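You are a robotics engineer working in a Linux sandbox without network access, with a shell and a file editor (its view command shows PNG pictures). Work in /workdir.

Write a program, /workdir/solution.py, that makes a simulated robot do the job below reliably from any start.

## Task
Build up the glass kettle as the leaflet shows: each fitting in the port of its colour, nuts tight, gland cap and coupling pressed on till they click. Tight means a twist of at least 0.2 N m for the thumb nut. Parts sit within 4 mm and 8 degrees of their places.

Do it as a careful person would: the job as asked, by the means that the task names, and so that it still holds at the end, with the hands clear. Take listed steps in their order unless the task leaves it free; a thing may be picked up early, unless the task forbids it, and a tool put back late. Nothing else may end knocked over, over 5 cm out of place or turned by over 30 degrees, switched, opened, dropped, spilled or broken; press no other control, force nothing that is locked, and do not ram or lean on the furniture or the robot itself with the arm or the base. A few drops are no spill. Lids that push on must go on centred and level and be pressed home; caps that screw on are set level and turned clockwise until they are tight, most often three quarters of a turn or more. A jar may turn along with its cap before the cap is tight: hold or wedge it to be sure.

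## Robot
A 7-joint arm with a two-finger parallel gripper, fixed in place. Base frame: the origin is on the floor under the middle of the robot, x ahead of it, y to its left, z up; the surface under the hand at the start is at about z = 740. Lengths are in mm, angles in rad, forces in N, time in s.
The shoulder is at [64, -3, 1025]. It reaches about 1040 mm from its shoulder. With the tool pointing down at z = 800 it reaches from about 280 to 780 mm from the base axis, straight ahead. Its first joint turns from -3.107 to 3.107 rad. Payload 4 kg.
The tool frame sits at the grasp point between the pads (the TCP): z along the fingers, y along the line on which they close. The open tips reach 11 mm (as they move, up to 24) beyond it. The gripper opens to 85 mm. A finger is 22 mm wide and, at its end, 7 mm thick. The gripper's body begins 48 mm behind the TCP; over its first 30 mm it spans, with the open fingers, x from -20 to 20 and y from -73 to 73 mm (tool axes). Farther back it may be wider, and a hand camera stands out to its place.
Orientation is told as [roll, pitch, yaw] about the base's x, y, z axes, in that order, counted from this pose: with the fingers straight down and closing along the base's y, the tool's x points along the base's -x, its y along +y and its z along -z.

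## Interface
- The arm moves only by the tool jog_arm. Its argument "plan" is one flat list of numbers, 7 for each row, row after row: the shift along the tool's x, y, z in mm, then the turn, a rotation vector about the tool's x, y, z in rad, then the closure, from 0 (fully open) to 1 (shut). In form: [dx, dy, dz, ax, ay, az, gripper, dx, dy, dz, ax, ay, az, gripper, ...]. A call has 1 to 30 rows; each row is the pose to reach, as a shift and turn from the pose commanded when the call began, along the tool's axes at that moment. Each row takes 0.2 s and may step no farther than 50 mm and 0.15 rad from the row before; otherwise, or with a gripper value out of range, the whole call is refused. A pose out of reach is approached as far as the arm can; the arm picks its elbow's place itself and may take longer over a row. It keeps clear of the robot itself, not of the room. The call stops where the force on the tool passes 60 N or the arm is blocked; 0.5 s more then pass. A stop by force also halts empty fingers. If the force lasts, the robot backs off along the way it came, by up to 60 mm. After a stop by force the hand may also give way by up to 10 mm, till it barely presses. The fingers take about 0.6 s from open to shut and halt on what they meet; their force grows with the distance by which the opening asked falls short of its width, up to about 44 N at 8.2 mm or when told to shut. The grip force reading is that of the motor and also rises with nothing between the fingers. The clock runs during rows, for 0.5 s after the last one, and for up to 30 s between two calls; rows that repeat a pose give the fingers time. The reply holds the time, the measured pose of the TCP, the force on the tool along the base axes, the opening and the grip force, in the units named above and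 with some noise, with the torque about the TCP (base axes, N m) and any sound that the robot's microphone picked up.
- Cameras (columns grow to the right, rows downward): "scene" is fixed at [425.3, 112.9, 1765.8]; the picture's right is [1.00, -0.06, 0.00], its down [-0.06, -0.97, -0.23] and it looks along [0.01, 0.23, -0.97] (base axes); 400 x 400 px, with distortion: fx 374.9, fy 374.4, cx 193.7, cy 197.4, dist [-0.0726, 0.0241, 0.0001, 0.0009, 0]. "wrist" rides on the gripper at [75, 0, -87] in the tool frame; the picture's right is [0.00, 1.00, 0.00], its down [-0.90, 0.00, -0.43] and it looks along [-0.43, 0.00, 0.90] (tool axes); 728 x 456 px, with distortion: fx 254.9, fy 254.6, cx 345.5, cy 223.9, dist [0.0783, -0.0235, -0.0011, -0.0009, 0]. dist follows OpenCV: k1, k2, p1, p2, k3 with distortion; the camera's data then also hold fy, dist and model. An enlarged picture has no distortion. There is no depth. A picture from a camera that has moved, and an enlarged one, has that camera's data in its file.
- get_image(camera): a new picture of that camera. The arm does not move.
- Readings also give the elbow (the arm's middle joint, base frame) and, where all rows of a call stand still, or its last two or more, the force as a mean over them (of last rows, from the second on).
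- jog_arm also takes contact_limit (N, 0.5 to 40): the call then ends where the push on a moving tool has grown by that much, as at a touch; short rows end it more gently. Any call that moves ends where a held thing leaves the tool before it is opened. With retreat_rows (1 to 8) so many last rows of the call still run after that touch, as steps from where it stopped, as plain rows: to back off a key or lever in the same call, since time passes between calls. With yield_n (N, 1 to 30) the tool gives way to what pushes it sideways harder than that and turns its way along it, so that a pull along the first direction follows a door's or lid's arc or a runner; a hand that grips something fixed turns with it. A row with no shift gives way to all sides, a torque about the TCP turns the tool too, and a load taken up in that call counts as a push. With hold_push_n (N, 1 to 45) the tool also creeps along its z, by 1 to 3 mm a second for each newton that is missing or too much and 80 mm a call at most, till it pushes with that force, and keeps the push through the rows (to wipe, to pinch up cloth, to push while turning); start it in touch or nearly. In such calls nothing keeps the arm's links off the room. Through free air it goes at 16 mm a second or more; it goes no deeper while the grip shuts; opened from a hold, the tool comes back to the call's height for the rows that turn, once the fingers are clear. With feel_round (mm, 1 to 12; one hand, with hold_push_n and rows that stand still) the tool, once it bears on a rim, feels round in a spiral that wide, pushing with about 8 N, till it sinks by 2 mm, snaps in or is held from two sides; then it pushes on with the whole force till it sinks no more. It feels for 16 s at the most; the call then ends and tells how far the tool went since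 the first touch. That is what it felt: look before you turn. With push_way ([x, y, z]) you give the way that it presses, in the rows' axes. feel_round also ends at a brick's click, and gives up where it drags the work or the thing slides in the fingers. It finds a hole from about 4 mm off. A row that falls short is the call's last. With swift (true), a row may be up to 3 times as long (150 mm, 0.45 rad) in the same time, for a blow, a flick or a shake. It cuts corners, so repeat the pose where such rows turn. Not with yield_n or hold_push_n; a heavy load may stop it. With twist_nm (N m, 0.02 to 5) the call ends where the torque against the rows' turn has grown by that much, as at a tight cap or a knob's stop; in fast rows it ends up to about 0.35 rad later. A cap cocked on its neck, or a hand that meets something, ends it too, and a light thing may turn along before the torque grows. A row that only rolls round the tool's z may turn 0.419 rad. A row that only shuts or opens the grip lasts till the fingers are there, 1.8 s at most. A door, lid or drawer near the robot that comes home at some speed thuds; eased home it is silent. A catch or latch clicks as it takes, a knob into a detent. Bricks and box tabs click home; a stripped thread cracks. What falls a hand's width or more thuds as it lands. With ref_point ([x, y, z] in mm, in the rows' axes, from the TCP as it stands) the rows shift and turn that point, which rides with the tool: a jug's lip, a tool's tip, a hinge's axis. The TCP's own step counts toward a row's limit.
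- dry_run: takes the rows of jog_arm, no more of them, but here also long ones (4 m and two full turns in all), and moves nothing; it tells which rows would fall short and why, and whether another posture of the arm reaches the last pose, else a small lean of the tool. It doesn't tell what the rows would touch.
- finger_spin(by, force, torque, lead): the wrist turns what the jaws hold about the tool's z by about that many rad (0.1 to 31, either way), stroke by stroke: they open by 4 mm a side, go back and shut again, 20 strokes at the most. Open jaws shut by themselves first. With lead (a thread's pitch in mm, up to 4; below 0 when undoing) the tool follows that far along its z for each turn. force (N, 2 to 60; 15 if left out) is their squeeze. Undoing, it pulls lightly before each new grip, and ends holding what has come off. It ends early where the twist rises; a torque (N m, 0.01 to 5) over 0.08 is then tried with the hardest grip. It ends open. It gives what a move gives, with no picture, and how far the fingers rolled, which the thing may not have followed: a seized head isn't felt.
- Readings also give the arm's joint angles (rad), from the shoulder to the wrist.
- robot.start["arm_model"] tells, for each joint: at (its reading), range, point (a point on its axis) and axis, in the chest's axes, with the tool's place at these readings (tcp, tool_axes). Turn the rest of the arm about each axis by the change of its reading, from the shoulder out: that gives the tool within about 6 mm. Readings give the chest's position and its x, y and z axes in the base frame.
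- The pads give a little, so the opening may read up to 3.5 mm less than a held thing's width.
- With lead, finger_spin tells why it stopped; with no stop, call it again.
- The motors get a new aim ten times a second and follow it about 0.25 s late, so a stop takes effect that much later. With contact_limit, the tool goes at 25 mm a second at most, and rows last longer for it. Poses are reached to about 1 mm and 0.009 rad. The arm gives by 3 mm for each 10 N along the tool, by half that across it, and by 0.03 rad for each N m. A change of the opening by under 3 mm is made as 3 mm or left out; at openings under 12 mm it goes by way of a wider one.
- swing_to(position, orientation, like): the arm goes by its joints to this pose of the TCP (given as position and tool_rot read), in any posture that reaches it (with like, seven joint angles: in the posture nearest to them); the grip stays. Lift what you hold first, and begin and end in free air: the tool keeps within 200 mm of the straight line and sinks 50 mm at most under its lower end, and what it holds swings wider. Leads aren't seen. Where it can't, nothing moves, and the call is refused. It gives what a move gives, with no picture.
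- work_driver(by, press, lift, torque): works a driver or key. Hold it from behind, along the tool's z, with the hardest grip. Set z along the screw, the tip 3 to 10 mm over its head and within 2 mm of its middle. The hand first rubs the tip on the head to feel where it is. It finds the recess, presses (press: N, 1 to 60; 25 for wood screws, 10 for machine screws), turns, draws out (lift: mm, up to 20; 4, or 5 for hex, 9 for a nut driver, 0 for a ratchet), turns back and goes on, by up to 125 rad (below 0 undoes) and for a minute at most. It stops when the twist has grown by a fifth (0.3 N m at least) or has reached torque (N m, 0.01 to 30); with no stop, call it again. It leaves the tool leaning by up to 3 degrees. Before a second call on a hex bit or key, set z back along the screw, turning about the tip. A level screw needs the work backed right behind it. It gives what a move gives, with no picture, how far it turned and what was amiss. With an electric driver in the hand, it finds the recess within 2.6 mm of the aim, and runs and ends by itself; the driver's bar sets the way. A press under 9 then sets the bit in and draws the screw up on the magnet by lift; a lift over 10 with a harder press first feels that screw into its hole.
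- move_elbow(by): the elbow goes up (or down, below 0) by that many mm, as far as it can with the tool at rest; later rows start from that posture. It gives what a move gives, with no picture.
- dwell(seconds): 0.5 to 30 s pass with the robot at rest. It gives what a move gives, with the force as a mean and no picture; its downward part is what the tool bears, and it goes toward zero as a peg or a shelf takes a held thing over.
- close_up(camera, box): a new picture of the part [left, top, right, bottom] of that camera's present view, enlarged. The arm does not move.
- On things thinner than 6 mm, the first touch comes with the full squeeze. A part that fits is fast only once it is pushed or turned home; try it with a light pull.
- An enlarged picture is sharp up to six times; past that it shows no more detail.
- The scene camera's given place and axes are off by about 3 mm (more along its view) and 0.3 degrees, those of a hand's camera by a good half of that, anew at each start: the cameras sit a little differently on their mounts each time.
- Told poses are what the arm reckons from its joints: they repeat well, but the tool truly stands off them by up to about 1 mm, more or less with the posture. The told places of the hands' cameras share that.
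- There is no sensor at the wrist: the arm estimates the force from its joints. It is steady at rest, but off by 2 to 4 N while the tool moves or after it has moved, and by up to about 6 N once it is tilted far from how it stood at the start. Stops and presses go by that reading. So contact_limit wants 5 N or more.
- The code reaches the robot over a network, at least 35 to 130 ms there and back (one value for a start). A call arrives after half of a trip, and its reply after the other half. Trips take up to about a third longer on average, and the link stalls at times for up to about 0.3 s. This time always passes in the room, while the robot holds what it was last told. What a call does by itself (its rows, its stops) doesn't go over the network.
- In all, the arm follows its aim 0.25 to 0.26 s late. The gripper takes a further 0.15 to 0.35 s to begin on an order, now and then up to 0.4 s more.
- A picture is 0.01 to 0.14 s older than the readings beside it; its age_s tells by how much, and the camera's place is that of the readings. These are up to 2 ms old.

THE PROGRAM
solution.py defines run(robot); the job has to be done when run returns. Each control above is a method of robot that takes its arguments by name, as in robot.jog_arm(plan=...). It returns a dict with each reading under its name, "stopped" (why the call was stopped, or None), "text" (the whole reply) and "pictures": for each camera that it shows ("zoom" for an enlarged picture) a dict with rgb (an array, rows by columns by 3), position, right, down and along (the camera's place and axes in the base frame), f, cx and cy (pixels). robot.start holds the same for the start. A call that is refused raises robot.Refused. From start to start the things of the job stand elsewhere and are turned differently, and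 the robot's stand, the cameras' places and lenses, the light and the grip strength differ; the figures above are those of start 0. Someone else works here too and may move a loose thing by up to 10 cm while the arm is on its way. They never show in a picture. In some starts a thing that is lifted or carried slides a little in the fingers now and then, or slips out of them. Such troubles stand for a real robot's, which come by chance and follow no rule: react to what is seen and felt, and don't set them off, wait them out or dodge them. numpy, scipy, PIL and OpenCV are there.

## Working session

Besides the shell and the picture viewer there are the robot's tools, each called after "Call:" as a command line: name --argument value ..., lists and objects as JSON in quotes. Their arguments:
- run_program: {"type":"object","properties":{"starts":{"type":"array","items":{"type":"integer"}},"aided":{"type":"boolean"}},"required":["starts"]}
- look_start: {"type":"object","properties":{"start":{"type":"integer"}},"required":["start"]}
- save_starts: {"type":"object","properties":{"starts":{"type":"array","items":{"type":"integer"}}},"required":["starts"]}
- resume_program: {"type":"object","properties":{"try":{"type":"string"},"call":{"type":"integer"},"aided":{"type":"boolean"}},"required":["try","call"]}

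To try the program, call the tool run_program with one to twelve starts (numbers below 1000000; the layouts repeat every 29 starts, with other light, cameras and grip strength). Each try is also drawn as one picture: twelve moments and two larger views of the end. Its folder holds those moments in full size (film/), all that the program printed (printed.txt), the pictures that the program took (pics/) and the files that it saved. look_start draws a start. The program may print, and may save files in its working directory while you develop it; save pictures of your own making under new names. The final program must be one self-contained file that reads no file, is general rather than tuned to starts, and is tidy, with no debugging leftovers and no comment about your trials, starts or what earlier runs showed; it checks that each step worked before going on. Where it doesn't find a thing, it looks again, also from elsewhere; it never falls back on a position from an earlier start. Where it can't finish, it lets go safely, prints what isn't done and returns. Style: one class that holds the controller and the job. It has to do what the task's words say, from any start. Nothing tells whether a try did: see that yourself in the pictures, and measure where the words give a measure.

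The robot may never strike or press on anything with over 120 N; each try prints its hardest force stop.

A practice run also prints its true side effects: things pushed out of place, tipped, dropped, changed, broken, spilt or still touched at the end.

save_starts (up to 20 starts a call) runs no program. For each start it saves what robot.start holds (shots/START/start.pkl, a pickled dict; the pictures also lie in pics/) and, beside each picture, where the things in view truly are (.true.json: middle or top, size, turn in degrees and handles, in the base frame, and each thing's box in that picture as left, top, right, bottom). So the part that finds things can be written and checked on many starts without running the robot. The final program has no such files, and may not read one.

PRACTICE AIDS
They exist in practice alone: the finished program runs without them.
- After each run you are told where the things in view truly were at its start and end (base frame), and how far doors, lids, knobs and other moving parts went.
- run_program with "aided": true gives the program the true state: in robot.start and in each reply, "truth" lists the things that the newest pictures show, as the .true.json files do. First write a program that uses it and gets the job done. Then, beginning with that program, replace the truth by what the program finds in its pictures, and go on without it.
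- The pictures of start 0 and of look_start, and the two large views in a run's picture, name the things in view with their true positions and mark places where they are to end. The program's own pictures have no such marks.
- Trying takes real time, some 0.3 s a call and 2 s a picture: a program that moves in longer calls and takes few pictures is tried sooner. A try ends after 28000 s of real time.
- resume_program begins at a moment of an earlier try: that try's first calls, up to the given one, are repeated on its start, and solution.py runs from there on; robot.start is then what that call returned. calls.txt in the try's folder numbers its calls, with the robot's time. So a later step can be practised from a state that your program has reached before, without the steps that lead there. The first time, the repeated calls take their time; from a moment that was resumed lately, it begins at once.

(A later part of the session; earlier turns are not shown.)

```bash
cd /workdir && cat dev/d_*.py dev/e_*.py
```

```text
# ---------------------------------------------------------------- finding things

# What marks a part in a picture: the mark's height on the part, the merit that a true sighting usually has,
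# and rings (map, inner radius, outer radius, weight).
MARKS = {
    "plate": (10, 1.2, ((DARK_MAP, 50, 59, 1), (DARK_MAP, 66, 80, -0.7), (RED_MAP, 22, 52, 3),
                        (YELLOW_MAP, 22, 52, 3), (BLUE_MAP, 22, 52, 3))),
    "ring": (12, 1.6, ((RED_MAP, 45, 59, 1), (RED_MAP, 30, 41, -0.5), (RED_MAP, 63, 72, -0.5))),
    "coupling": (13, 1.6, ((GREEN_MAP, 0, 10, 1), (GREEN_MAP, 16, 22, -1))),
    "stopper": (23, 1.7, ((YELLOW_MAP, 0, 10, 1), (YELLOW_MAP, 16, 22, -1))),
    "nozzle": (24, 1.6, ((BLUE_MAP, 0, 10, 1), (BLUE_MAP, 16, 22, -1))),
    "funnel": (38.5, 1.38, ((YELLOW_MAP, 0, 10, 1), (YELLOW_MAP, 16, 22, -1))),
    "pocket": (78, 1.5, ((RED_MAP, 0, 10, 1), (RED_MAP, 16, 22, -1))),
    "stirrer": (27, 1.25, ((LIGHT_MAP, 0, 13, 1), (LIGHT_MAP, 26, 36, -1))),
    "nut": (16, 1.5, ((LIGHT_MAP, 5, 12, 1), (LIGHT_MAP, 15, 20, -1), (DARK_MAP, 0, 3.5, 0.3))),
    "condenser": (52, 0.92, ((BLUE_MAP, 0, 11, 1), (BLUE_MAT_MAP, 0, 11, 1), (BLUE_MAP, 18, 26, -1),
                            (BLUE_MAT_MAP, 18, 26, -1))),
    "cap": (10, 1.2, ((DARK_MAP, 0, 12, 1), (DARK_MAP, 17, 23, -1))),
    "gland": (44, 1.0, ((LIGHT_MAP, 6, 13, 1), (DARK_MAP, 0, 4.5, 1), (DARK_MAP, 6, 13, -1),
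                        (LIGHT_MAP, 22, 34, -0.5))),
    "thermometer": (84, 1.38, ((LIGHT_MAP, 0, 13, 1), (DARK_MAP, 0, 13, 0.5), (LIGHT_MAP, 20, 27, -1),
                              (DARK_MAP, 20, 27, -0.5))),
    "dial": (10.5, 1.55, ((EDGE_MAP, 15, 18, 1), (EDGE_MAP, 4, 9, -0.5), (EDGE_MAP, 21, 25, -0.5),
                         (LIGHT_MAP, 4, 14, 1), (LIGHT_MAP, 0, 1, -0.5))),
}
LOOKS = np.zeros((AIR, 8))
LOOKS[[RED, YELLOW, BLUE, GREEN], [RED_MAP, YELLOW_MAP, BLUE_MAP, GREEN_MAP]] = 1
LOOKS[[BLACK, HOLE, WHITE, STEEL, GLASS, BLADES], DARK_MAP] = 1, 1, 0.3, 0.6, 0.5, 0.3
LOOKS[[WHITE, STEEL, GLASS, BLADES, COIL], LIGHT_MAP] = 1, 1, 1, 1, 0.7
LOOKS[COIL, [BLUE_MAP, BLUE_MAT_MAP]] = 1
TEMPLATE_ANGLES = np.linspace(0, np.pi, 19)


def level_maps(view, grid, height):
    maps = colour_maps(view)
    return np.dstack([rectify(view, np.ascontiguousarray(maps[..., k:k + 4]), grid, height) for k in (0, 4)]) / np.float32(255)


def find_flange(views):
    """Likely places of the kettle's dark flange, the best first."""
    cell = 4.0
    grid = grid_round(np.array([400.0, 0.0]), np.eye(3), 700, 900, cell)
    total = 0
    for view in views:
        maps = level_maps(view, grid, 95)
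        dark = maps[..., DARK_MAP]
        band = ring_mean(dark, 65, 79, cell) - (ring_mean(dark, 0, 55, cell) + ring_mean(dark, 88, 108, cell)) / 2
        total = total + (np.maximum(band, 0) * ring_mean(maps[..., MAT_MAP], 88, 108, cell)
                         * (0.3 + ring_mean(maps[..., LIGHT_MAP], 0, 55, cell)) * ring_mean(maps.sum(-1), 65, 79, cell))
    rows, columns = np.nonzero((total == ndimage.maximum_filter(total, 25)) & (total > 0.02))
    return list(grid_points(grid, rows, columns, 0 * rows)[np.argsort(-total[rows, columns])])


def find_marks(views, grid, shapes, heights):
    """For each shape, the points where the views agree on its mark, the likeliest first."""
    volumes, edges = {shape: [] for shape in shapes}, [edge_map(view) for view in views]
    for height in heights:
        maps = sum(np.dstack([level_maps(view, grid, height), rectify(view, image, grid, height)])
                   for view, image in zip(views, edges))
        maps /= np.maximum(maps[..., :EDGE_MAP].sum(-1, keepdims=True), 1.5) + 0.3
        for shape, volume in volumes.items():
            volume.append(np.int16(1000 * sum(weight * ring_mean(maps[..., k], inner, outer, grid[1])
                                              for k, inner, outer, weight in MARKS[shape][2])))
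    marks = {}
    for shape, volume in volumes.items():
        volume = np.array(volume) + np.linspace(0.9, 0, np.size(volume)).reshape(np.shape(volume))
        layers, rows, columns = np.nonzero((volume == ndimage.maximum_filter(volume, (7, 9, 9))) & (volume > 100))
        order = np.argsort(-volume[layers, rows, columns])
        marks[shape] = grid_points(grid, rows, columns, heights[layers])[order]
    return marks


@lru_cache(maxsize=None)
def templates_of(shape):
    """Sample points on and round a shape and their weights on the colour maps, for each angle of view."""
    faces, length = SHAPES[shape], length_of(shape)
    radius = faces[:, [2, 4]].max()
    cell = max(0.7, np.sqrt(length * radius) / 60)
    all_points, all_weights = np.zeros((len(TEMPLATE_ANGLES), 200, 3)), np.zeros((len(TEMPLATE_ANGLES), 200, 8))
    for k, angle in enumerate(TEMPLATE_ANGLES):
        toward = np.array([np.sin(angle), 0, np.cos(angle)])
        half = length / 2 * abs(toward[0]) + radius * abs(toward[2]) + 8
        u, v = np.meshgrid(np.arange(-half, half, cell), np.arange(-radius - 8, radius + 8, cell))
        plane = (u[..., None] * np.cross(toward, [0, 1, 0]) + v[..., None] * [0, 1, 0]).reshape(-1, 3)
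        rays = unit(plane - 420 * toward)
        eye = UP * length / 2 + 420 * toward
        distance, material = cast(faces, eye, rays)
        gap, nearest = ndimage.distance_transform_edt((material == AIR).reshape(u.shape), return_indices=True)
        nearest, gap = np.ravel_multi_index(tuple(nearest), u.shape).ravel(), gap.ravel() * cell
        points = eye + rays * distance[nearest, None]
        shares = np.sqrt(np.bincount(material, minlength=AIR + 1)[:AIR] * LOOKS.any(1))
        shares[[GLASS, BLADES, HOLE]] *= 0.6, 0.6, 2
        shares, used = shares / max(shares.sum(), 1), 0
        for kind in np.flatnonzero(shares > 0.04):
            for sign, among in ((1, gap == 0), (-1, (gap > 2.5) & (gap < 7))):
                among = np.flatnonzero(among & (material[nearest] == kind))
                among = among[np.linspace(0, len(among) - 1, min(len(among), int(100 * shares[kind]))).astype(int)]
                all_points[k, used:used + len(among)] = points[among]
                all_weights[k, used:used + len(among)] = sign * shares[kind] * LOOKS[kind] / max(len(among), 1)
                used += len(among)
    return np.float32(all_points), np.float32(all_weights / 255)


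def likeness(shape, feet, axes, views):
    """How much the views look like the shape standing on these feet along these axes."""
    points, weights = templates_of(shape)
    total = 0
    for view in views:
        toward = unit(view["eye"] - feet - axes * length_of(shape) / 2)
        nearest = np.round(np.arccos(np.clip((toward * axes).sum(1), -1, 1)) / TEMPLATE_ANGLES[1]).astype(int)
        samples = feet[:, None] + points[nearest] @ frame(axes, toward + 1e-6).transpose(0, 2, 1)
        maps = colour_maps(view)
        pixels = np.clip(project(view, samples)[0].round().astype(int), 0, np.array(maps.shape[1::-1]) - 1)
        total = total + np.einsum("nkc,nkc->n", maps[pixels[..., 1], pixels[..., 0]], weights[nearest])
    return total / len(views)


def resemblance(shape, pose, view, others):
    """How well one view bears out a shape's edges and colours, allowing for the error of the camera's place."""
    pose, support = fit(shape, pose, [view], [1, 1, 1, 0.003, 0.003, 0.003], reach=1.5, finest=0.5, others=others)
    return support + likeness(shape, pose[0][None], pose[1][None, :, 2], [view])[0]


def lowest_point(shape, feet, axes):
    """Heights above the table of the lowest points of a shape."""
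    radii, heights = SHAPES[shape][:, [2, 4]].ravel(), SHAPES[shape][:, [3, 5]].ravel()
    if shape == "stirrer":
        radii = np.minimum(radii, 21.0)  # it rests on two of its blades
    rise = axes[..., 2:]
    return feet[..., 2] - TABLE_Z + (heights * rise - radii * np.sqrt(np.maximum(1 - rise ** 2, 0))).min(-1)


def match_at(shape, mark, views, stance):
    """How much the views look like a shape with its mark near a point, at best, and at what pose.

    stance is 1 for upright, -1 for upside down and 0 for lying or leaning.
    """
    random = np.random.default_rng(0)
    height, length = MARKS[shape][0], length_of(shape)
    if stance:
        axes = np.tile(stance * UP, (40, 1))
        marks = mark + random.normal(0, 1, axes.shape) * [2, 2, 6]
    else:
        level = heading(np.linspace(0, 2 * np.pi, int(length), endpoint=False))
        level[:, 2] = resting_pose(shape, mark, 0.0, True)[1][2, 2]
        axes = unit(np.vstack([level + rise * UP for rise in (-0.1, 0.0, 0.1)] + [sphere(int(3 * length))]))
        axes = axes[np.abs(axes[:, 2]) < (0.95 if length > 80 else 0.35)]
        marks = mark + 0 * axes
        afloat = lowest_point(shape, marks - axes * height, axes) - 3
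        marks[:, 2] -= np.clip(afloat, -15, 15) * (np.abs(axes[:, 2]) < 0.3) * (afloat < 45)
    shifts = {"condenser": (-26, -13, 0, 13, 26), "stirrer": (-14, 0, 14), "gland": (0, 18)}.get(shape, (0,))
    marks, axes = np.vstack([marks + shift * axes for shift in shifts]), np.tile(axes, (len(shifts), 1))
    for scatter in (3.5, 2.5, 1.5, 1.0, 0.0):
        feet = marks - axes * height
        lowest = lowest_point(shape, feet, axes)
        scores = (likeness(shape, feet, axes, views) + 0.02 * np.minimum(lowest + 2, 0)
                  - 0.003 * np.clip(lowest - 2, 0, 10 if stance > 0 else 40))
        order = np.argsort(-scores)
        best = np.r_[order[:5], order[5:][np.abs(axes[order[5:], 2]) < 0.3][:4]]
        if not scatter:
            return scores[best[0]], (feet[best[0]], frame(axes[best[0]]))
        parents = np.repeat(best, 12)
        tilt = random.normal(0, scatter / max(length / 2, 40), (len(parents), 3)) * (stance == 0)
        marks = np.vstack([marks[best], marks[parents] + random.normal(0, scatter, (len(parents), 3))])
        axes = np.vstack([axes[best], unit(axes[parents] + tilt)])


def plate_at(centre, views):
    """The pose of the head plate near a point, turned as its coloured ports tell."""
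    grid = grid_round(centre, np.eye(3), 52, 52, 2.0)
    maps = sum(level_maps(view, grid, centre[2] - TABLE_Z + 12) for view in views)
    rows, columns = np.indices(maps.shape[:2]) - 26
    places = (columns + 1j * rows) * (np.hypot(rows, columns) < 26)
    spin = sum((maps[..., colour] * places).sum() * (port[0] - 1j * port[1]) for colour, port in PORTS.items())
    return centre - 10 * UP, turn(UP * np.angle(spin))


def in_kettle(kettle, pose):
    return np.linalg.norm((pose[0] - kettle[0])[:2]) < 45


def leaning_in(kettle, views):
    """The likeliest poses of the stirrer, if it leans on the ring inside the kettle."""
    floor = [(x, y, 28) for x, y in itertools.product(range(-36, 37, 6), repeat=2) if np.hypot(x, y) < 38]
    rests = placed(kettle, 40 * heading(np.arange(72) * np.pi / 36) + 114 * UP)
    feet = np.repeat(placed(kettle, floor), len(rests), 0)
    axes = unit(np.tile(rests, (len(floor), 1)) - feet)
    return [(feet[k], frame(axes[k])) for k in np.argsort(-likeness("stirrer", feet, axes, views))[:6]]


def middle_of(shape, pose):
    return placed(pose, UP * length_of(shape) / 2)


def depth_in(shape, pose, points):
    """How deep points lie within a shape's outer surface; below zero outside of it."""
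    local = placed(inverse(pose), points)[..., None, :]
    x, y, r0, h0, r1, h1, _ = SHAPES[shape].T
    height = np.clip(local[..., 2], np.minimum(h0, h1), np.maximum(h0, h1))
    share = (height - h0) / (h1 - h0)
    radius = np.where(np.abs(h1 - h0) < 0.1, np.maximum(r0, r1), r0 + share * (r1 - r0))
    across = np.hypot(local[..., 0] - x, local[..., 1] - y)
    depth = np.where(shape == "ring", 8 - np.abs(across - 52), radius - across)
    outside = np.hypot(np.minimum(depth, 0), local[..., 2] - height)
    return np.where(outside > 0, -outside, depth).max(-1)


def views_of(point, views, kettle, count):
    """The views that show a point best."""
    def shows(view):
        way = point + np.linspace(0.02, 0.4, 12)[:, None] * (view["eye"] - point)
        hidden = (np.hypot(*(way - kettle[0])[:, :2].T) < 83) & (np.abs(way[:, 2] - kettle[0][2] - 60) < 45)
        return (in_picture(view, project(view, point)[0], 12) and not behind_hand(view, point[None])[0]
                and (not hidden.any() or np.hypot(*(point - kettle[0])[:2]) < 60))

    return sorted(filter(shows, views), key=lambda view: np.linalg.norm(view["eye"] - point) / view["f"]
                  / unit(view["eye"] - point)[2])[:count]


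def sightings(shape, all_marks, batch, views, kettle, known):
    """Poses that the views suggest for a shape near one batch of its marks, the best first."""
    def free_marks(kind, count):
        marks = all_marks[kind][batch * count:(batch + 1) * count]
        for other, pose in known:
            marks = marks[depth_in(other, pose, marks) < -3]
        return [(mark, chosen) for mark in marks for chosen in [views_of(mark, views, kettle, 4)] if len(chosen) > 1]

    matches = []
    for mark, chosen in free_marks(shape, {"plate": 2, "ring": 2, "stirrer": 40, "thermometer": 30}.get(shape, 16)):
        if shape in ("plate", "ring"):
            foot, axes = plate_at(mark, chosen) if shape == "plate" else (mark - 12 * UP, np.eye(3))
            if foot[2] < TABLE_Z + 30:
                matches.append((0.5, (foot * [1, 1, 0] + TABLE_Z * UP, axes), chosen, 1))
            leans = np.vstack([np.zeros(3), 0.2 * heading(np.arange(6) * np.pi / 3)])
            tilted = [fit(shape, (foot, turn(lean) @ axes), chosen, [5, 5, 5, 0.1, 0.1, 0.1], 6, 5, 1.3) for lean in leans]
            matches.append((0.4, max(tilted, key=lambda result: result[1])[0], chosen, 0))
        else:
            stances = {"stirrer": (0,), "thermometer": (0, -1)}.get(shape, (1, 0, -1))
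            matches += [(*match_at(shape, mark, chosen, stance), chosen, stance) for stance in stances]
    inside = views_of(placed(kettle, 112 * UP), views, kettle, 4)
    ring_on = any(other == "ring" and in_kettle(kettle, pose) for other, pose in known)
    if shape == "stirrer" and batch == 0 and ring_on and len(inside) > 1:
        matches += [(0.5, pose, inside, 0) for pose in leaning_in(kettle, inside)]
    found = []
    for stance, count in ((1, 7), (0, 10 if shape in ("stirrer", "thermometer") else 4), (-1, 2)):
        for score, pose, chosen, _ in sorted((m for m in matches if m[3] == stance), key=lambda m: -m[0])[:count]:
            tilt = 0.01 if stance and shape != "ring" else 0.04
            pose, support = fit(shape, pose, chosen, [3, 3, 3, tilt, tilt, 0.06], search=4, reach=3, finest=1.3,
                                others=known)
            found.append((score + support + 0.12 * (stance > 0), pose))
    found.sort(key=lambda entry: -entry[0])
    dials = [(mark - 90 * UP, np.eye(3)) for mark, _ in free_marks("dial", 2)] if shape == "thermometer" else []
    return dials + [pose for k, (merit, pose) in enumerate(found) if merit > found[0][0] - 0.6
                    and not any(np.linalg.norm(middle_of(shape, pose) - middle_of(shape, better)) < 10
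                                and angle_between(pose[1][:, 2], better[1][:, 2]) < 0.3 for _, better in found[:k])]


# ---------------------------------------------------------------- the other things on the bench

LEVELS = np.arange(0.0, 290.0, 6.0)
UNSEEN_HEIGHT = 280.0


def silhouettes(view, parts, margin=3.0):
    """Mask of the pixels that these parts cover."""
    mask = np.zeros(view["rgb"].shape[:2], np.uint8)
    circle = heading(np.arange(24) * np.pi / 12)
    for shape, pose in parts:
        faces = body_of(shape)
        faces[:, [2, 4]] += margin + 5 * (shape in ("funnel", "condenser"))
        for x, y, r0, h0, r1, h1, _ in faces:
            rims = np.vstack([[x, y, h0 - margin] + r0 * circle, [x, y, h1 + margin] + r1 * circle])
            pixels = np.clip(project(view, placed(pose, rims))[0], -2e4, 2e4)
            cv2.fillConvexPoly(mask, cv2.convexHull(pixels.astype(np.int32)), 1)
    return mask


def height_map(views, grid, parts):
    """How high things other than the known parts stand.

    Nothing stands where a view sees past onto the mat; below that, a thing's top is where the views agree best.
    Returns the heights and where the mat lies bare.
    """
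    evidence = []
    for view in views:
        maps = colour_maps(dict(view))
        mat = (maps[..., MAT_MAP].astype(int) + maps[..., BLUE_MAT_MAP] > 150).astype(np.uint8)
        mat = cv2.erode(cv2.morphologyEx(mat, cv2.MORPH_CLOSE, np.ones((3, 3))), np.ones((3, 3)))
        telling = open_part(view) * (1 - silhouettes(view, parts))
        grey = cv2.GaussianBlur(np.log(view["rgb"] @ view["gains"] / 60 + 1), (0, 0), view["f"] / 220)
        evidence.append(np.uint8(70 * np.dstack([open_part(view), telling, mat * telling, grey * telling]) + 0.5))
    heights = np.zeros(grid[2][::-1], np.float32)
    covered, least = np.ones(heights.shape, bool), np.full(heights.shape, np.inf)
    for level in LEVELS:
        layers = np.stack([rectify(view, image, grid, level) for view, image in zip(views, evidence)])
        seen, telling, mat, grey = layers.transpose(3, 0, 1, 2) / np.float32(70)
        count = telling.sum(0)
        covered &= mat.sum(0) < 0.6 + 0.1 * count
        if level == 0:
            front = ndimage.median_filter(ndimage.binary_opening(~covered, np.ones((5, 5))).argmax(0), 61)
            bench = np.arange(len(heights))[:, None] >= front
            bare = ~covered & bench
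            covered &= count > 0.25 * seen.sum(0)
            heights[seen.sum(0) < 1.5] = UNSEEN_HEIGHT
        spread = np.abs(grey - telling * grey.sum(0) / (count + 1e-3)).sum(0)
        discord = ((cv2.GaussianBlur(spread, (0, 0), 4) + 0.03)
                   / (cv2.GaussianBlur(np.maximum(count - 1, 0), (0, 0), 4) + 0.1) - level / 1e4)
        better = covered & (discord < least) & (count > 1.5)
        heights[better], least[better] = level, discord[better]
    return ndimage.grey_opening(ndimage.median_filter(heights, 3) * bench, (2, 2)), bare


def points_of(heights, grid):
    """Points on the tops and the walls of a height map."""
    rows, columns = np.indices(heights.shape)
    lowest = ndimage.minimum_filter(heights, 3)
    points = []
    for drop in np.arange(0, LEVELS[-1], 18):
        wall = (heights - drop > lowest) & ((drop == 0) | ((rows + columns) % 3 == 0))
        taken = wall | ((heights > 0) & (drop == 0) & (rows % 5 == 0) & (columns % 5 == 0))
        points.append(grid_points(grid, rows[taken], columns[taken], heights[taken] - drop - 3))
    return np.vstack(points)


# ---------------------------------------------------------------- the job and its grips

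# In the leaflet's order: what takes the part, its foot's place there, and three heights above that place:
# where its way in begins, below which it is safely in, and where it first meets resistance.
JOB = {
    "ring": ("kettle", (0, 0, 100), 24, 3, 2),
    "stirrer": ("kettle", (0, 0, 26), 90, 8, 0),
    "plate": ("kettle", (0, 0, 112), 94, 4, 0),
    "nut 1": ("kettle", STUDS[0] + 122 * UP, 18, 11, 7.5),
    "nut 2": ("kettle", STUDS[1] + 122 * UP, 18, 11, 7.5),
    "nut 3": ("kettle", STUDS[2] + 122 * UP, 18, 11, 7.5),
    "gland": ("plate", (0, 0, 22.5), 71.5, 13, 0),
    "cap": ("gland", (0, 0, 37), 34.5, 12, 7),
    "coupling": ("stirrer", (0, 0, 165), 15, 11, 7.5),
    "pocket": ("plate", PORTS[RED] - 42 * UP, 68, 15, 0),
    "thermometer": ("pocket", (0, 0, 12), 72, 40, 0),
    "funnel": ("plate", PORTS[YELLOW] - 8 * UP, 34, 15, 0),
    "stopper": ("funnel", (0, 0, 115), 14, 9, 0),
    "condenser": ("plate", PORTS[BLUE] + 4 * UP, 22, 15, 0),
    "nozzle": ("condenser", (0, 0, 112), 14, 9, 0),
}
NUTS = ("nut 1", "nut 2", "nut 3")
SNAPPING = ("cap", "coupling")
PLUGS = ("gland", "stopper", "nozzle")
SLIM = ("stirrer", "pocket", "thermometer", "funnel", "condenser")
SQUAT = ("nut", "cap", "coupling")
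THREAD_PITCH = 1.25

# Sections that the pads may take: lowest and highest point, radius, and the drawback of holding there.
SECTIONS = {
    "ring": ((2, 12, 8, 0),), "stirrer": ((140, 178, 5, 0), (110, 150, 5, 0), (80, 120, 5, 0), (50, 90, 5, 0.2)),
    "plate": ((26, 44, 13.4, 0),), "nut": ((2, 17, 12.7, 0),), "gland": ((21, 37, 13, 0),), "cap": ((0, 13, 13, 0),),
    "coupling": ((3, 22, 11, 0),), "pocket": ((68, 84, 12, 0), (49, 65, 9, 0.6)),
    "thermometer": ((78, 90, 17, 0), (25, 60, 2.5, 0.6)), "funnel": ((72, 103, 17, 0.1), (111, 129, 12, 0)),
    "stopper": ((14, 28, 11, 0),), "condenser": ((107, 126, 12, 0), (52, 78, 16, 0.6)), "nozzle": ((14, 27, 11, 0),),
}


def on_pads(points, width):
    """Which points in the tool frame lie safely between the pads."""
    behind_tip = finger_reach(width) - points[:, 2]
    return (np.abs(points[:, 0]) <= 11) & (behind_tip >= 2.5) & (behind_tip <= 38)


@lru_cache(maxsize=None)
def grips_of(shape):
    """Ways to hold a shape, each with its drawback, the tool's pose on it, the width and the tool's lean to it."""
    grips = []
    leans = np.radians((0, 15, 30, 45, 60, 75, 90, 135) if shape in SLIM else (0, 15, 30, 45, 135))
    for (low, high, radius, flaw), lean, side in itertools.product(SECTIONS[shape], leans, (1, -1)):
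        width, tip = 2 * radius, finger_reach(2 * radius) * UP
        axis = np.array([-side * np.sin(lean), 0, -np.cos(lean)])
        outward = np.array([side * np.cos(lean), 0, -np.sin(lean)])
        feet = [(tip + np.sin(lean) * (10 * outward - 11 * axis) - (low + rise) * axis, 0.0)
                for rise in (1.5, 3.5, 5.5) if lean < (1.6 if shape in SLIM else 0.8) and (lean or side > 0)]
        for bite in (6, 8, 10, 14, 20) if lean > (0.3 if shape in SLIM else 0.6) else ():
            line = tip - [11 * np.sign(outward[0]), 0, 0] + bite * outward + np.arange(-40, 40)[:, None] * axis
            middle = line[on_pads(line, width)].mean(0)
            feet += [(middle - ((low + high) / 2 + rise) * axis, 3 / bite - 0.15) for rise in (0, 3.5)]
        for foot, shallow in feet:
            touch = on_pads(foot + np.arange(low, high)[:, None] * axis, width).sum()
            part = (foot + [0, 52 * (shape == "ring"), 0], frame(axis, outward))
            if touch >= 5 and (shape == "ring" or gap_between(hand_boxes(width + 1), placed(part, surface_of(shape))) > 0):
                drawback = flaw + shallow + 5 / min(touch, 18) + (0.4 if shape in SLIM else 1.0) * lean + 0.3 * (side < 0)
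                if shape == "stirrer":  # it is heavy enough to sag in the fingers
                    drawback += abs((tip - foot) @ axis - 82) * np.sin(lean) * (0.01 + 0.1 * shallow)
                grips.append({"drawback": drawback, "tool": inverse(part), "width": width, "lean": lean,
                              "blind": side < 0 and lean > 0.3 and shape in SLIM})
    return grips


def resting_pose(shape, middle, direction, lying):
    """How a part rests on the bench, either standing or lying with its top towards a direction."""
    axes = unit(heading(direction) + np.linspace(-0.3, 0.3, 61)[:, None] * UP) if lying else UP[None]
    feet = np.r_[middle[:2], TABLE_Z] - axes * length_of(shape) / 2
    lowest = lowest_point(shape, feet, axes)
    return feet[lowest.argmax()] - lowest.max() * UP, frame(axes[lowest.argmax()], UP + heading(direction) / 9)


def standing(pose):
    """The pose set exactly upright."""
    return pose[0], frame(UP, pose[1][:, 0])


def tilt_of(pose):
    return angle_between(pose[1][:, 2], UP)


def above(pose, height):
    return pose[0] + height * UP, pose[1]


def rolled(pose, angle):
    return pose[0], pose[1] @ turn(UP * angle)
```

```bash
cd /workdir && cat dev/f_*.py
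```

```text
class KettleBuilder:
    """The arm's controller and the job."""

    def __init__(self, robot):
        self.robot = robot
        start = robot.start
        model, chest = start["arm_model"], np.array(start["chest position"])
        self.zero = np.array(model["at"])
        self.limits = np.array(model["range"])
        self.joint_points = np.array(model["point"]) + chest
        self.joint_axes = unit(model["axis"])
        self.zero_tool = (np.array(model["tcp"]) + chest, np.array(model["tool_axes"]).T)
        self.base = self.joint_points[0] * [1, 1, 0]
        self.lens = start["pictures"]["wrist"]
        self.gains = balance_of([self.lens])
        self.mount = np.zeros(6)
        self.opening = OPEN
        self.held = None
        self.loose = {}
        self.fitted = {}
        self.missed = []
        self.moved = []
        self.tried = []
        self.leeway = 0.0
        self.setbacks = 0
        self.strayed = False
        self.clicked = False
        self.random = np.random.default_rng(0)
        self.scenery = np.zeros((0, 3))
        self.bare_spots = np.zeros((0, 3))
        self.note(start)

    # ------------------------------------------------------------ the arm

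    def note(self, reply):
        """Takes in the readings of a reply; raises LookupError if the held part is gone."""
        self.tool = (np.array(reply["position"], float),
                     Rotation.from_euler("xyz", reply["tool_rot"]).as_matrix() @ TOOL_DOWN)
        self.joints = np.array(reply["joint angles"])
        self.width, self.force = reply["width"], np.array(reply["contact_force"])
        self.clicked |= any(sound in str(reply.get("heard")) for sound in ("snap", "click"))
        if self.held and ("left the tool" in (reply["stopped"] or "") or self.width < self.held["width"] - 4.5):
            name, self.held = self.held["name"], None
            self.missed.append((name, self.tool[0]))
            raise LookupError(f"the {name} slipped out of the fingers")
        return reply

    def jog(self, rows, **options):
        """Runs rows of shifts and turns; raises LookupError if the hand runs into something unawares."""
        closure = float(np.clip(1 - self.opening / OPEN, 0, 1))
        reply = self.note(self.robot.jog_arm(plan=[float(x) for row in rows for x in (*row, closure)], **options))
        jammed = np.linalg.norm(self.force) > 25 or any(word in (reply["stopped"] or "") for word in ("force", "blocked"))
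        if jammed and not options and np.any(rows):
            self.strayed = True
            raise LookupError("the hand ran into something")
        return reply

    def forward(self, joints):
        """Tool poses, and the joints' points and axes, for rows of joint angles."""
        count = len(joints)
        shift, rotation = np.zeros((count, 3)), np.tile(np.eye(3), (count, 1, 1))
        points, axes = [], []
        for k, (point, axis) in enumerate(zip(self.joint_points, self.joint_axes)):
            points.append(shift + rotation @ point)
            axes.append(rotation @ axis)
            rotation = rotation @ turn(np.outer(joints[:, k] - self.zero[k], axis))
            shift = points[-1] - rotation @ point
        return shift + rotation @ self.zero_tool[0], rotation @ self.zero_tool[1], np.stack(points, 1), np.stack(axes, 1)

    def solve(self, positions, rotations, joints, rounds=25):
        """Joint angles for tool poses, from a guess whose elbow swivel is kept, and how far they keep from trouble."""
        joints = np.array(joints, float)
        for _ in range(rounds):
            at, turned, points, axes = self.forward(joints)
            error = np.hstack([(positions - at) / 300, turn_of(rotations @ turned.transpose(0, 2, 1))])
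            if np.abs(error).max() < 5e-4:
                break
            columns = np.concatenate([np.cross(axes, at[:, None] - points) / 300, axes], -1)
            columns[:, 2] = 0
            step = columns @ np.linalg.solve(columns.transpose(0, 2, 1) @ columns + 1e-3 * np.eye(6), error[..., None])
            joints += step[..., 0] / np.maximum(1, np.abs(step).max(1) / 0.6)
        margin = np.minimum(joints - self.limits[:, 0], self.limits[:, 1] - joints).min(1)
        margin = np.minimum.reduce([margin, joints[:, 3] - 0.2, joints[:, 5] - 0.1, joints[:, 1] + 0.7])
        return joints, np.where(np.abs(error).max(1) < 3e-3, margin, -1.0)

    def postures(self, tools):
        """The elbow-up posture for each tool pose, and how awkward it is (infinite where there is none)."""
        positions, rotations = (np.array([tool[k] for tool in tools]) for k in (0, 1))
        guess = np.tile([0.0, 0.5, 0.0, 1.4, 0.0, 1.2, 0.0], (len(tools), 1))
        guess[:, 0] = azimuth((positions - WRIST_LENGTH * rotations[:, :, 2] - self.base).T)
        guess[:, 6] = wrap(azimuth(rotations[:, :, 0].T) - guess[:, 0])
        joints = self.solve(positions, rotations, guess)[0]
        flipped = wrap(joints[:, 5]) < 0
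        joints[flipped] = (joints[flipped] + [0, 0, 0, 0, np.pi, 0, np.pi]) * [1, 1, 1, 1, 1, -1, 1]
        joints, margin = self.solve(positions, rotations, wrap(joints), 6)
        return joints, np.where(margin > 0.08, 4 * np.maximum(0.4 - margin, 0) + 0.1 * np.abs(joints[:, 4]), np.inf)

    def follow(self, tools, step=45.0, settle=0, **options):
        """Takes the tool through these poses; returns the last reply."""
        path = [self.tool]
        for position, rotation in tools:
            last_position, last_rotation = path[-1]
            swing = turn_of(rotation @ last_rotation.T)
            count = int(max(np.linalg.norm(position - last_position) / step, np.linalg.norm(swing) / 0.135)) + 1
            path += [(last_position + (position - last_position) * k / count, turn(swing * k / count) @ last_rotation)
                     for k in range(1, count + 1)]
        path = path[1:] + path[-1:] * settle
        reference = self.tool
        while True:
            rows, path = path[:30], path[30:]
            shifts = [compose(inverse(reference), pose) for pose in rows]
            reply = self.jog([(*shift, *turn_of(rotation)) for shift, rotation in shifts], **options)
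            if reply["stopped"] or not path:
                return reply
            reference = rows[-1]

    def move(self, tool, **options):
        return self.follow([tool], **options)

    def rise(self, height, **options):
        return self.move(above(self.tool, height), **options)

    def set_opening(self, opening):
        self.opening = float(np.clip(opening, 0, OPEN))
        return self.jog(np.zeros((1, 6)))

    def roll(self, angle, advance=0.0, **options):
        """Turns the hand about its own axis, clockwise as seen from the wrist, and moves it along that axis."""
        shares = np.linspace(0, 1, int(abs(angle) / 0.4) + 2)[1:]
        return self.jog(np.outer(shares, (0, 0, advance, 0, 0, angle)), **options)

    def swing(self, tool, joints):
        try:
            self.note(self.robot.swing_to(
                position=tool[0].tolist(), like=joints.tolist(),
                orientation=Rotation.from_matrix(tool[1] @ TOOL_DOWN).as_euler("xyz").tolist()))
        except self.robot.Refused:
            return False
        return True

    def joint_path(self, first, last):
        """Tool poses along a straight line between two postures, spaced to fit the arm's rows."""
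        positions, rotations = self.forward(np.linspace(first, last, 200))[:2]
        effort = np.maximum(np.linalg.norm(np.diff(positions, axis=0), axis=1) / 42,
                            np.linalg.norm(turn_of(rotations[1:] @ rotations[:-1].transpose(0, 2, 1)), axis=1) / 0.115)
        effort = np.r_[0, np.cumsum(effort)]
        picks = np.searchsorted(effort, np.linspace(0, effort[-1], int(effort[-1]) + 2)[1:-1])
        return [(positions[k], rotations[k]) for k in picks]

    def parts(self, *but):
        """Shapes and poses of the kettle and of the parts that aren't in the hand."""
        return [(shape_of(name), pose) for name, pose in {**self.fitted, **self.loose}.items() if name not in but]

    def surfaces(self, *but):
        return np.vstack([np.zeros((0, 3))] + [placed(pose, surface_of(shape)) for shape, pose in self.parts(*but)])

    def obstacles(self, *but):
        return np.vstack([self.scenery, self.surfaces(*but)])

    def room_at(self, tool, points, floor=0.0):
        """How far the hand and what it holds would keep from these points and from a level above the table."""
        bodies = [(tool, hand_boxes(self.opening + 9))]
        if self.held:
            bodies.append((compose(tool, self.held["pose"]), box_of(shape_of(self.held["name"]))))
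        return min(clearance(pose, boxes, points, floor) for pose, boxes in bodies)

    def drawn_in(self, tool):
        """The pose, and copies of it that lie ever nearer to the middle of the arm's reach."""
        outward = (tool[0] - WRIST_LENGTH * tool[1][:, 2] - self.base) * [1, 1, 0]
        pull = unit(outward) * np.sign(450 - np.linalg.norm(outward))
        return [(tool[0] + distance * pull, tool[1]) for distance in range(0, 300, 20)]

    def within_reach(self, tool):
        """The nearest pose at the same height that the arm can take, and the posture for it."""
        tools = self.drawn_in(tool)
        joints, costs = self.postures(tools)
        if not np.isfinite(costs).any():
            raise LookupError("a pose is out of reach")
        nearest = np.isfinite(costs).argmax()
        return tools[nearest], joints[nearest]

    def raised(self, tool, joints, height):
        """A pose that the arm reaches at some height over a tool pose, or as nearly over it as can be."""
        tools = self.drawn_in(above(tool, max(height - tool[0][2], 0)))
        postures, margin = self.solve(*(np.array(entries) for entries in zip(*tools)), np.tile(joints, (len(tools), 1)))
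        best = np.argmax(margin > 0.03)
        if margin[best] > 0.03:
            return tools[best], postures[best]
        joints = postures[margin.argmax()] if margin.max() > -1 else joints
        joints = np.clip(joints, self.limits[:, 0] + 0.05, self.limits[:, 1] - 0.05)
        return tuple(entry[0] for entry in self.forward(joints[None])[:2]), joints

    def travel(self, tool):
        """Takes the hand to a pose, over everything that stands in its way."""
        joints, points, routes = self.within_reach(tool)[1], self.obstacles(), []
        floor = 115.0 * (np.linalg.norm((tool[0] - self.tool[0])[:2]) > 90)
        for height in np.arange(min(self.tool[0][2], tool[0][2], TABLE_Z + 550), TABLE_Z + 600, 35):
            (first, start), (last, end) = self.raised(self.tool, self.joints, height), self.raised(tool, joints, height)
            path = [first] + self.joint_path(start, end) + [last]
            routes.append((min(self.room_at(pose, points, floor) for pose in path), path, start, end))
            if routes[-1][0] > 25:
                break
        path, start, end = max(routes, key=lambda route: route[0])[1:]
        first, last = path[0], path[-1]
        if np.abs(end - start).max() < 0.5:
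            return self.follow(path + [tool], settle=1)
        self.move(first)
        line = unit(last[0] - first[0])
        stray = max(np.linalg.norm(np.cross(pose[0] - first[0], line)) for pose in path)
        if stray > 180 or not self.swing(last, end):
            self.follow(path[1:])
            if np.abs(self.joints - end).max() > 0.3:
                self.swing(last, end)
        return self.move(tool, settle=1)

    def easiest(self, tools, room=10.0):
        """Of these tool poses, the one with room round it that the arm takes most easily."""
        if not tools:
            return None
        joints, cost = self.postures(tools)
        cost += 0.25 * np.abs(joints - self.joints).max(1)
        points = self.obstacles()
        return next((tools[k] for k in np.argsort(cost)
                     if np.isfinite(cost[k]) and self.room_at(tools[k], points) > room), None)

    # ------------------------------------------------------------ the camera

    def camera_at(self, tool):
        eye, axes = compose(tool, (CAMERA_AT, camera_axes()))
        return {"eye": eye, "axes": axes, "f": self.lens["f"], "centre": np.array([self.lens["cx"], self.lens["cy"]])}

    def picture(self, points, border=0.0, tiles=1):
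        """An enlarged picture from the hand's camera that shows these points and so many mm round them."""
        pixels, depth = project(self.camera_at(self.tool), np.atleast_2d(points))
        size = np.array(self.lens["rgb"].shape[1::-1], float)
        pad = (border * self.lens["f"] / depth)[:, None]
        low, high = (pixels - pad).min(0), (pixels + pad).max(0)
        half = size / 2 * np.clip(((high - low) / size).max(), 1 / 6, 1)
        corner, tile = np.clip((low + high) / 2, half, size - half) - half, 2 * half / tiles
        pictures = []
        for place in itertools.product(range(tiles), repeat=2):
            box = np.clip(corner + tile * np.add(place, [[-0.02], [1.02]]), 0, size).round().astype(int)
            pictures.append(self.robot.close_up(camera="wrist", box=box.ravel().tolist())["pictures"]["zoom"])
        return make_view(joined(pictures) if tiles > 1 else pictures[0], self.gains, self.mount, self.width)

    def viewpoints(self, eye, target):
        """Tool poses that put the camera at eye and see the target clear of the fingers."""
        sight = unit(target - eye)
        tools = []
        for yaw in np.arange(16) * np.pi / 8:
            for clear in (0.2, 0.45):
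                rotation = frame(sight, -heading(yaw)) @ turn([0, CAMERA_LEAN - clear, 0])
                if rotation[2, 2] < -0.45:
                    tools.append((eye - rotation @ CAMERA_AT, rotation))
        return tools

    def look_from(self, eye, target, border, tiles=1):
        """A picture of a target from an eye point, or from as near to it as the arm gets."""
        outward = unit((eye - self.base) * [1, 1, 0])
        for pull in np.arange(0, 300, 35) * np.sign(520 - (eye - self.base) @ outward):
            tool = self.easiest(self.viewpoints(eye + pull * outward, target), room=30)
            if tool:
                self.travel(tool)
                return [self.picture(target, border, tiles)]
        return []

    def step_aside(self, tool, sides=(0, np.pi)):
        """Takes the hand to a little above and aside of a pose, for another line of sight."""
        sideways = azimuth(tool[1][:, 1])
        for height in (40, 90, 140):
            for swerves in ((0,), (0.8, -0.8, 1.5, -1.5)):
                places = [70 * heading(sideways + side + swerve) + height * UP for side in sides for swerve in swerves]
                aside = self.easiest([(tool[0] + place, tool[1]) for place in places], 20)
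                if aside:
                    return self.travel(aside)

    def views_round(self, tool, points, border, both_sides=False):
        """Pictures from a little aside of a tool pose and from the pose itself, where the hand stays."""
        views = [self.picture(points, border) for sides in ([(0,), (np.pi,)] if both_sides else [(0, np.pi)])
                 if self.step_aside(tool, sides)]
        self.travel(tool)
        return views + [self.picture(points, border)]

    def look_down_on(self, points, border, both_sides=False):
        """Pictures of something on the kettle, with the hand upright and all it holds clear of what is fitted."""
        points = np.atleast_2d(points)
        top = max(placed(pose, UP * length_of(shape_of(name)))[2] for name, pose in self.fitted.items())
        reach = placed(self.held["pose"], surface_of(shape_of(self.held["name"])))[:, 2].max() if self.held else 0.0
        over = np.r_[points.mean(0)[:2], max(top + 30 + max(reach, 20), points[:, 2].max() + 85)]
        tool = (over, tool_down(azimuth(over - self.base) + np.pi))
        return self.views_round(self.within_reach(tool)[0], points, border, both_sides)
```

```bash
cd /workdir && cat dev/g_*.py
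```

```text
    # ------------------------------------------------------------ finding and measuring

    def find_kettle(self):
        """Finds the kettle and learns from it how the hand's camera sits on its mount."""
        pictures = self.robot.start["pictures"]
        views = [make_view(pictures["wrist"], self.gains, self.mount, OPEN)]
        for aside in (-0.9, 0.9, 0.0):
            scene = pictures["scene"]
            for centre in find_flange(views + [make_view(scene, balance_of([scene]))])[:2]:
                if self.calibrate(centre):
                    return
            self.travel((self.base + 400 * heading(aside) + (TABLE_Z + 380) * UP, tool_down(aside + np.pi)))
            pictures = self.robot.get_image(camera="scene")["pictures"]
            views.append(make_view(self.robot.get_image(camera="wrist")["pictures"]["wrist"], self.gains, self.mount, OPEN))
        raise RuntimeError("the kettle isn't to be found")

    def calibrate(self, centre):
        outward = azimuth(centre - self.base)
        over = self.easiest([(centre + 300 * UP, tool_down(outward + np.pi))])
        if not over:
            return False
        self.travel(over)
        views = [self.picture(centre + 100 * UP, 115)]
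        pose = (centre, turn(UP * (outward - np.pi / 2)))
        pose = fit("kettle", pose, views, [10, 10, 0.5, 0.001, 0.001, 0.001], search=20, reach=3)[0]
        pose, support = max((fit("kettle", rolled(pose, angle), views, [1, 1, 0.5, 0.001, 0.001, 0.1], reach=4)
                             for angle in np.radians(np.arange(-54, 60, 6))), key=lambda result: result[1])
        if support < 0.4:
            return False
        pose, views = (np.r_[pose[0][:2], TABLE_Z], pose[1]), []
        for roll in (0.0, -2.0, 2.0):
            over = (pose[0] + 270 * UP, tool_down(outward + np.pi + roll))
            self.travel(over)
            views.append(self.picture(pose[0] + 100 * UP, 105))
            self.rise(-90, settle=1)
            views.append(self.picture(pose[0] + 100 * UP, 95))
            self.rise(90)
        for reach in (5.0, 1.5):
            pose, support = fit("kettle", pose, views, [5, 5, 0.02, 0.003, 0.003, 0.03], reach=reach, mount=self.mount,
                                about=np.zeros(3))
        self.fitted["kettle"] = pose
        return support > 0.4

    def survey(self):
        """Looks over the whole bench for the loose parts and for what else stands there."""
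        kettle, close, wide = self.fitted["kettle"], [], []
        for row, y in enumerate((-220, -50, 120)):
            for x in (-300, -100, 100, 300)[::(-1) ** row]:
                target = placed(kettle, [0.85 * x, 0.8 * y, 0])
                eye = placed(kettle, [x, y, 440]) + 45 * (self.setbacks > 0) * heading(2.4 * self.setbacks)
                close += self.look_from(eye, target, 205, tiles=2)
                wide.append(self.picture(target, 2000))
        self.loose = {name: pose for name, pose in self.loose.items() if self.judge_in(name, pose, close)[0] > 0.65}
        self.identify(close, grid_round(placed(kettle, [0, -10, 0]), kettle[1], 420, 300, 2.5))
        grid = grid_round(kettle[0], kettle[1], 650, 450, 3.0)
        heights, bare = height_map(close + wide, grid, self.parts())
        self.scenery = points_of(heights, grid)
        rows, columns = np.nonzero(ndimage.binary_erosion(bare, iterations=8)[::8, ::8])
        self.bare_spots = grid_points(grid, 8 * rows, 8 * columns, 0 * rows)

    def unseen(self):
        """The parts that are unaccounted for."""
        return [name for name in JOB if name not in self.fitted and name not in self.loose]

    def identify(self, views, grid, top=140.0):
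        """Notes the unaccounted parts that the views show: first the plain ones, then ever fainter ones."""
        coarse, kettle = [halved(view) for view in views], self.fitted["kettle"]
        wanted = [shape_of(name) for name in self.unseen()]
        marks = find_marks(coarse, grid, wanted + ["dial"] * ("thermometer" in wanted), np.arange(6.0, top, 6.0))
        found = {shape: [] for shape in MARKS if shape in wanted}
        for batch, bar in enumerate((0.85, 0.8, 0.75, 0.7, 0.65 - 0.03 * self.setbacks)):
            for shape in found:
                names = [name for name in self.unseen() if shape_of(name) == shape]
                for pose in sightings(shape, marks, batch, coarse, kettle, self.parts())[:len(names) + 5] if names else ():
                    merit, pose = self.judge_in(shape, pose, views)
                    found[shape].append((merit - 0.12 * self.misses_at(shape, pose), pose))
                for merit, pose in sorted(found[shape], key=lambda entry: -entry[0]):
                    mark = placed(pose, MARKS[shape][0] * UP)
                    if names and merit > bar and all(depth_in(*part, mark) < -1 for part in self.parts()):
                        self.loose[names.pop(0)] = pose
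                        self.scenery = self.scenery[depth_in(shape, pose, self.scenery) < -12]

    def look_for(self, name):
        """Looks for a part round where it was last missed, and failing that all over the bench."""
        places = [point for missed, point in self.missed if missed == name]
        if places:
            centre, views = np.r_[places[-1][:2], TABLE_Z], []
            for angle in azimuth(centre - self.base) + np.pi / 4 * np.array([1, 3, 5, 7]) + 0.4 * len(places):
                views += self.look_from(centre + 110 * heading(angle) + 400 * UP, centre, 190, tiles=2)
            self.identify(views, grid_round(centre, np.eye(3), 190, 190, 2.5), 185.0)
        if name not in self.loose:
            self.survey()
        if name not in self.loose:
            raise LookupError(f"the {name} isn't to be found")

    def measure(self, name, pose, views, slack=4.0, sink=None, tilt=0.0005, roll=0.002, within=None):
        """The pose of a part that stands about here, and the share of its edges that the views bear out.

        The part may be off by slack across its axis and by sink along it; within names what it is a piece of.
        """
        shape, others = shape_of(name), self.parts(name, within)
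        if self.held:
            others.append((shape_of(self.held["name"]), compose(self.tool, self.held["pose"])))
        others = [other for other in others if np.linalg.norm(other[1][0] - pose[0]) < 250]
        spread = [slack, slack, sink or slack, tilt, tilt, roll]
        pose = fit(shape, pose, views, spread, search=1.5 * max(spread), reach=2.5, finest=1.0, others=others, axes=pose[1])[0]
        return fit(shape, pose, views, spread, reach=1.0, finest=0.5, others=others, axes=pose[1])

    def judge(self, name, pose, views):
        """How well the views bear out a loose part at about this pose (about 1 for a true one), and its measured pose."""
        shape, upright = shape_of(name), tilt_of(pose) < 0.1 and name != "ring"
        piece, rise = ("dial", DIAL_FOOT) if upright and shape == "thermometer" else (name, 0.0)
        start = above(standing(pose), rise) if upright else pose
        pose = self.measure(piece, start, views, 5.0, tilt=0.0005 if upright else 0.05, roll=0.05, within=name)[0]
        covers = [part for part in self.parts(name) if shape in SQUAT and part[0] in SLIM]
        merits = sorted(resemblance(shape_of(piece), pose, view, covers) for view in views)
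        merit = np.mean(merits[len(merits) > 2:]) / MARKS[shape_of(piece)][1]
        pose = above(pose, -rise)
        lowest, sight = lowest_point(shape, pose[0], pose[1][:, 2]), views[-1]["eye"] - middle_of(shape, pose)
        merit += 0.02 * min(lowest + 3, 0) - self.oddness(name, pose, lowest)
        return merit, (pose[0] - min(lowest + 1, 0) * sight / sight[2], pose[1])

    def oddness(self, name, pose, lowest):
        """How unlikely a pose is for a loose part: afloat, toppled, or far out among the things of other jobs."""
        shape, kettle, upright = shape_of(name), self.fitted["kettle"], tilt_of(pose) < 0.1
        if shape == "stirrer" and in_kettle(kettle, pose):
            return -0.2  # its colours tell little there
        afloat = min(lowest, cKDTree(self.surfaces(name)).query(placed(pose, surface_of(shape)))[0].min()) - 5
        oddness = (0.012 if shape in SQUAT else 0.003) * np.clip(afloat, 0, 15 if upright or shape in SQUAT else 50)
        if shape not in SLIM + ("ring",):
            oddness += (0.1 if self.tried else 0.2) * (not upright) + 0.002 * max(np.linalg.norm((pose[0] - kettle[0])[:2]) - 350, 0)
        return oddness

    def judge_in(self, name, pose, views):
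        """Judges a loose part by those of many wide views that show it best."""
        shape = shape_of(name)
        chosen = views_of(middle_of(shape, pose), views, self.fitted["kettle"], 4)
        if len(chosen) < 2:
            return 0.0, pose
        return self.judge(name, pose, [cut_out(view, placed(pose, surface_of(shape)), 20) for view in chosen])

    def measure_loose(self, name, views):
        """Measures a loose part closely; raises LookupError if the views don't show it where it was."""
        merit, pose = self.judge(name, self.loose[name], views)
        if merit < max(0.7 - 0.1 * self.misses_at(shape_of(name), pose), 0.5):
            self.miss(name)
            raise LookupError(f"the {name} isn't where it was")
        self.loose[name] = pose

    def miss(self, name):
        self.missed.append((name, middle_of(shape_of(name), self.loose.pop(name))))

    def misses_at(self, shape, pose):
        """How often a part of this shape has been sought in vain at about this pose."""
        return sum(shape_of(name) == shape and np.linalg.norm(point - middle_of(shape, pose)) < 15
                   for name, point in self.missed)

    def shift_kettle(self, name, pose):
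        """Moves the records of all that is fitted along with one piece, which was found at this pose."""
        old = self.fitted[name]
        spin = turn(UP * turn_of(pose[1] @ old[1].T)[2] * (name in ("kettle", "plate")))
        motion = ((pose[0] - spin @ old[0]) * [1, 1, 0], spin)
        self.fitted = {other: compose(motion, at) for other, at in self.fitted.items()}

    def follow_kettle(self):
        """Looks where the kettle has been pushed to."""
        name = "plate" if "plate" in self.fitted else "kettle"
        pose = self.fitted[name]
        for slack, angles in ((60.0, np.linspace(-0.5, 0.5, 9)), (8.0, (0.0,))):
            views = self.look_down_on(placed(pose, surface_of("ring") + 100 * UP * (name == "kettle")), 30 + slack)
            pose, support = max((self.measure(name, rolled(pose, angle), views, slack, 0.3, roll=0.1, within="kettle")
                                 for angle in angles), key=lambda result: result[1])
        if support > 0.3:
            self.shift_kettle(name, pose)

    def measure_shaft(self, views, slack, sink=0.05):
        """Notes how the stirrer leans, from the top of its shaft; returns the top's pose and its support."""
        stirrer = self.fitted["stirrer"]
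        top, support = self.measure("shaft", (placed(stirrer, SHAFT_FOOT * UP), stirrer[1]), views, slack, sink,
                                    within="stirrer")
        if support > 0.35:
            self.fitted["stirrer"] = (stirrer[0], frame(top[0] - stirrer[0]))
        return top, support

    def measure_held(self):
        """Notes how the part lies in the fingers, from a new picture."""
        shape, pose = shape_of(self.held["name"]), compose(self.tool, self.held["pose"])
        points = placed(pose, surface_of(shape))
        view = self.picture(np.vstack([points, pose[0] - 15 * UP]), 20, tiles=1 + (shape == "stirrer"))
        pose, pads = compose(self.tool, self.held["pose"]), placed(self.tool, UP * (finger_reach(self.width) - 8))
        about, closing = placed(inverse(pose), pads), self.tool[1][:, 1]

        def fit_from(start, spread, depth_axis):
            for search, reach, finest in ((2.5, 1.5, 0.8), (0.0, 0.8, 0.4)):
                start, support = fit(shape, start, [view], spread, search, reach, finest, about=about,
                                     axes=frame(depth_axis, closing))
            return start, support

        swing = 0.01 if shape in SLIM + ("ring", "plate") else 0.001
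        sight = np.cross(closing, np.cross(middle_of(shape, pose) - view["eye"], closing))
        best, support = fit_from(pose, [0.3, 1.2, 0.03, swing, 0.001, 0.001], sight)
        if shape in ("stirrer", "pocket") or support < 0.35 or np.linalg.norm(placed(best, about) - pads) > 1.8:
            down = unit(np.cross(closing, np.cross(-UP, closing)))
            spread = [0.3, 2.0 if shape in SLIM else 0.05, 2.0, 0.05, 0.001, 0.001]
            support += 0.02
            for drop, angle in itertools.product((0, 4, 8, 12, 17), np.linspace(-0.36, 0.36, 13)):
                axes = turn(angle * closing) @ pose[1]
                slid, slid_support = fit_from((pads + drop * down - axes @ about, axes), spread, down)
                slid_support -= 0.003 * np.linalg.norm(placed(slid, about) - pads)
                if slid_support > support:
                    best, support = slid, slid_support
        if support < 0.2:
            raise LookupError(f"the {self.held['name']} lies askew in the fingers")
        self.held["pose"] = compose(inverse(self.tool), best)
```

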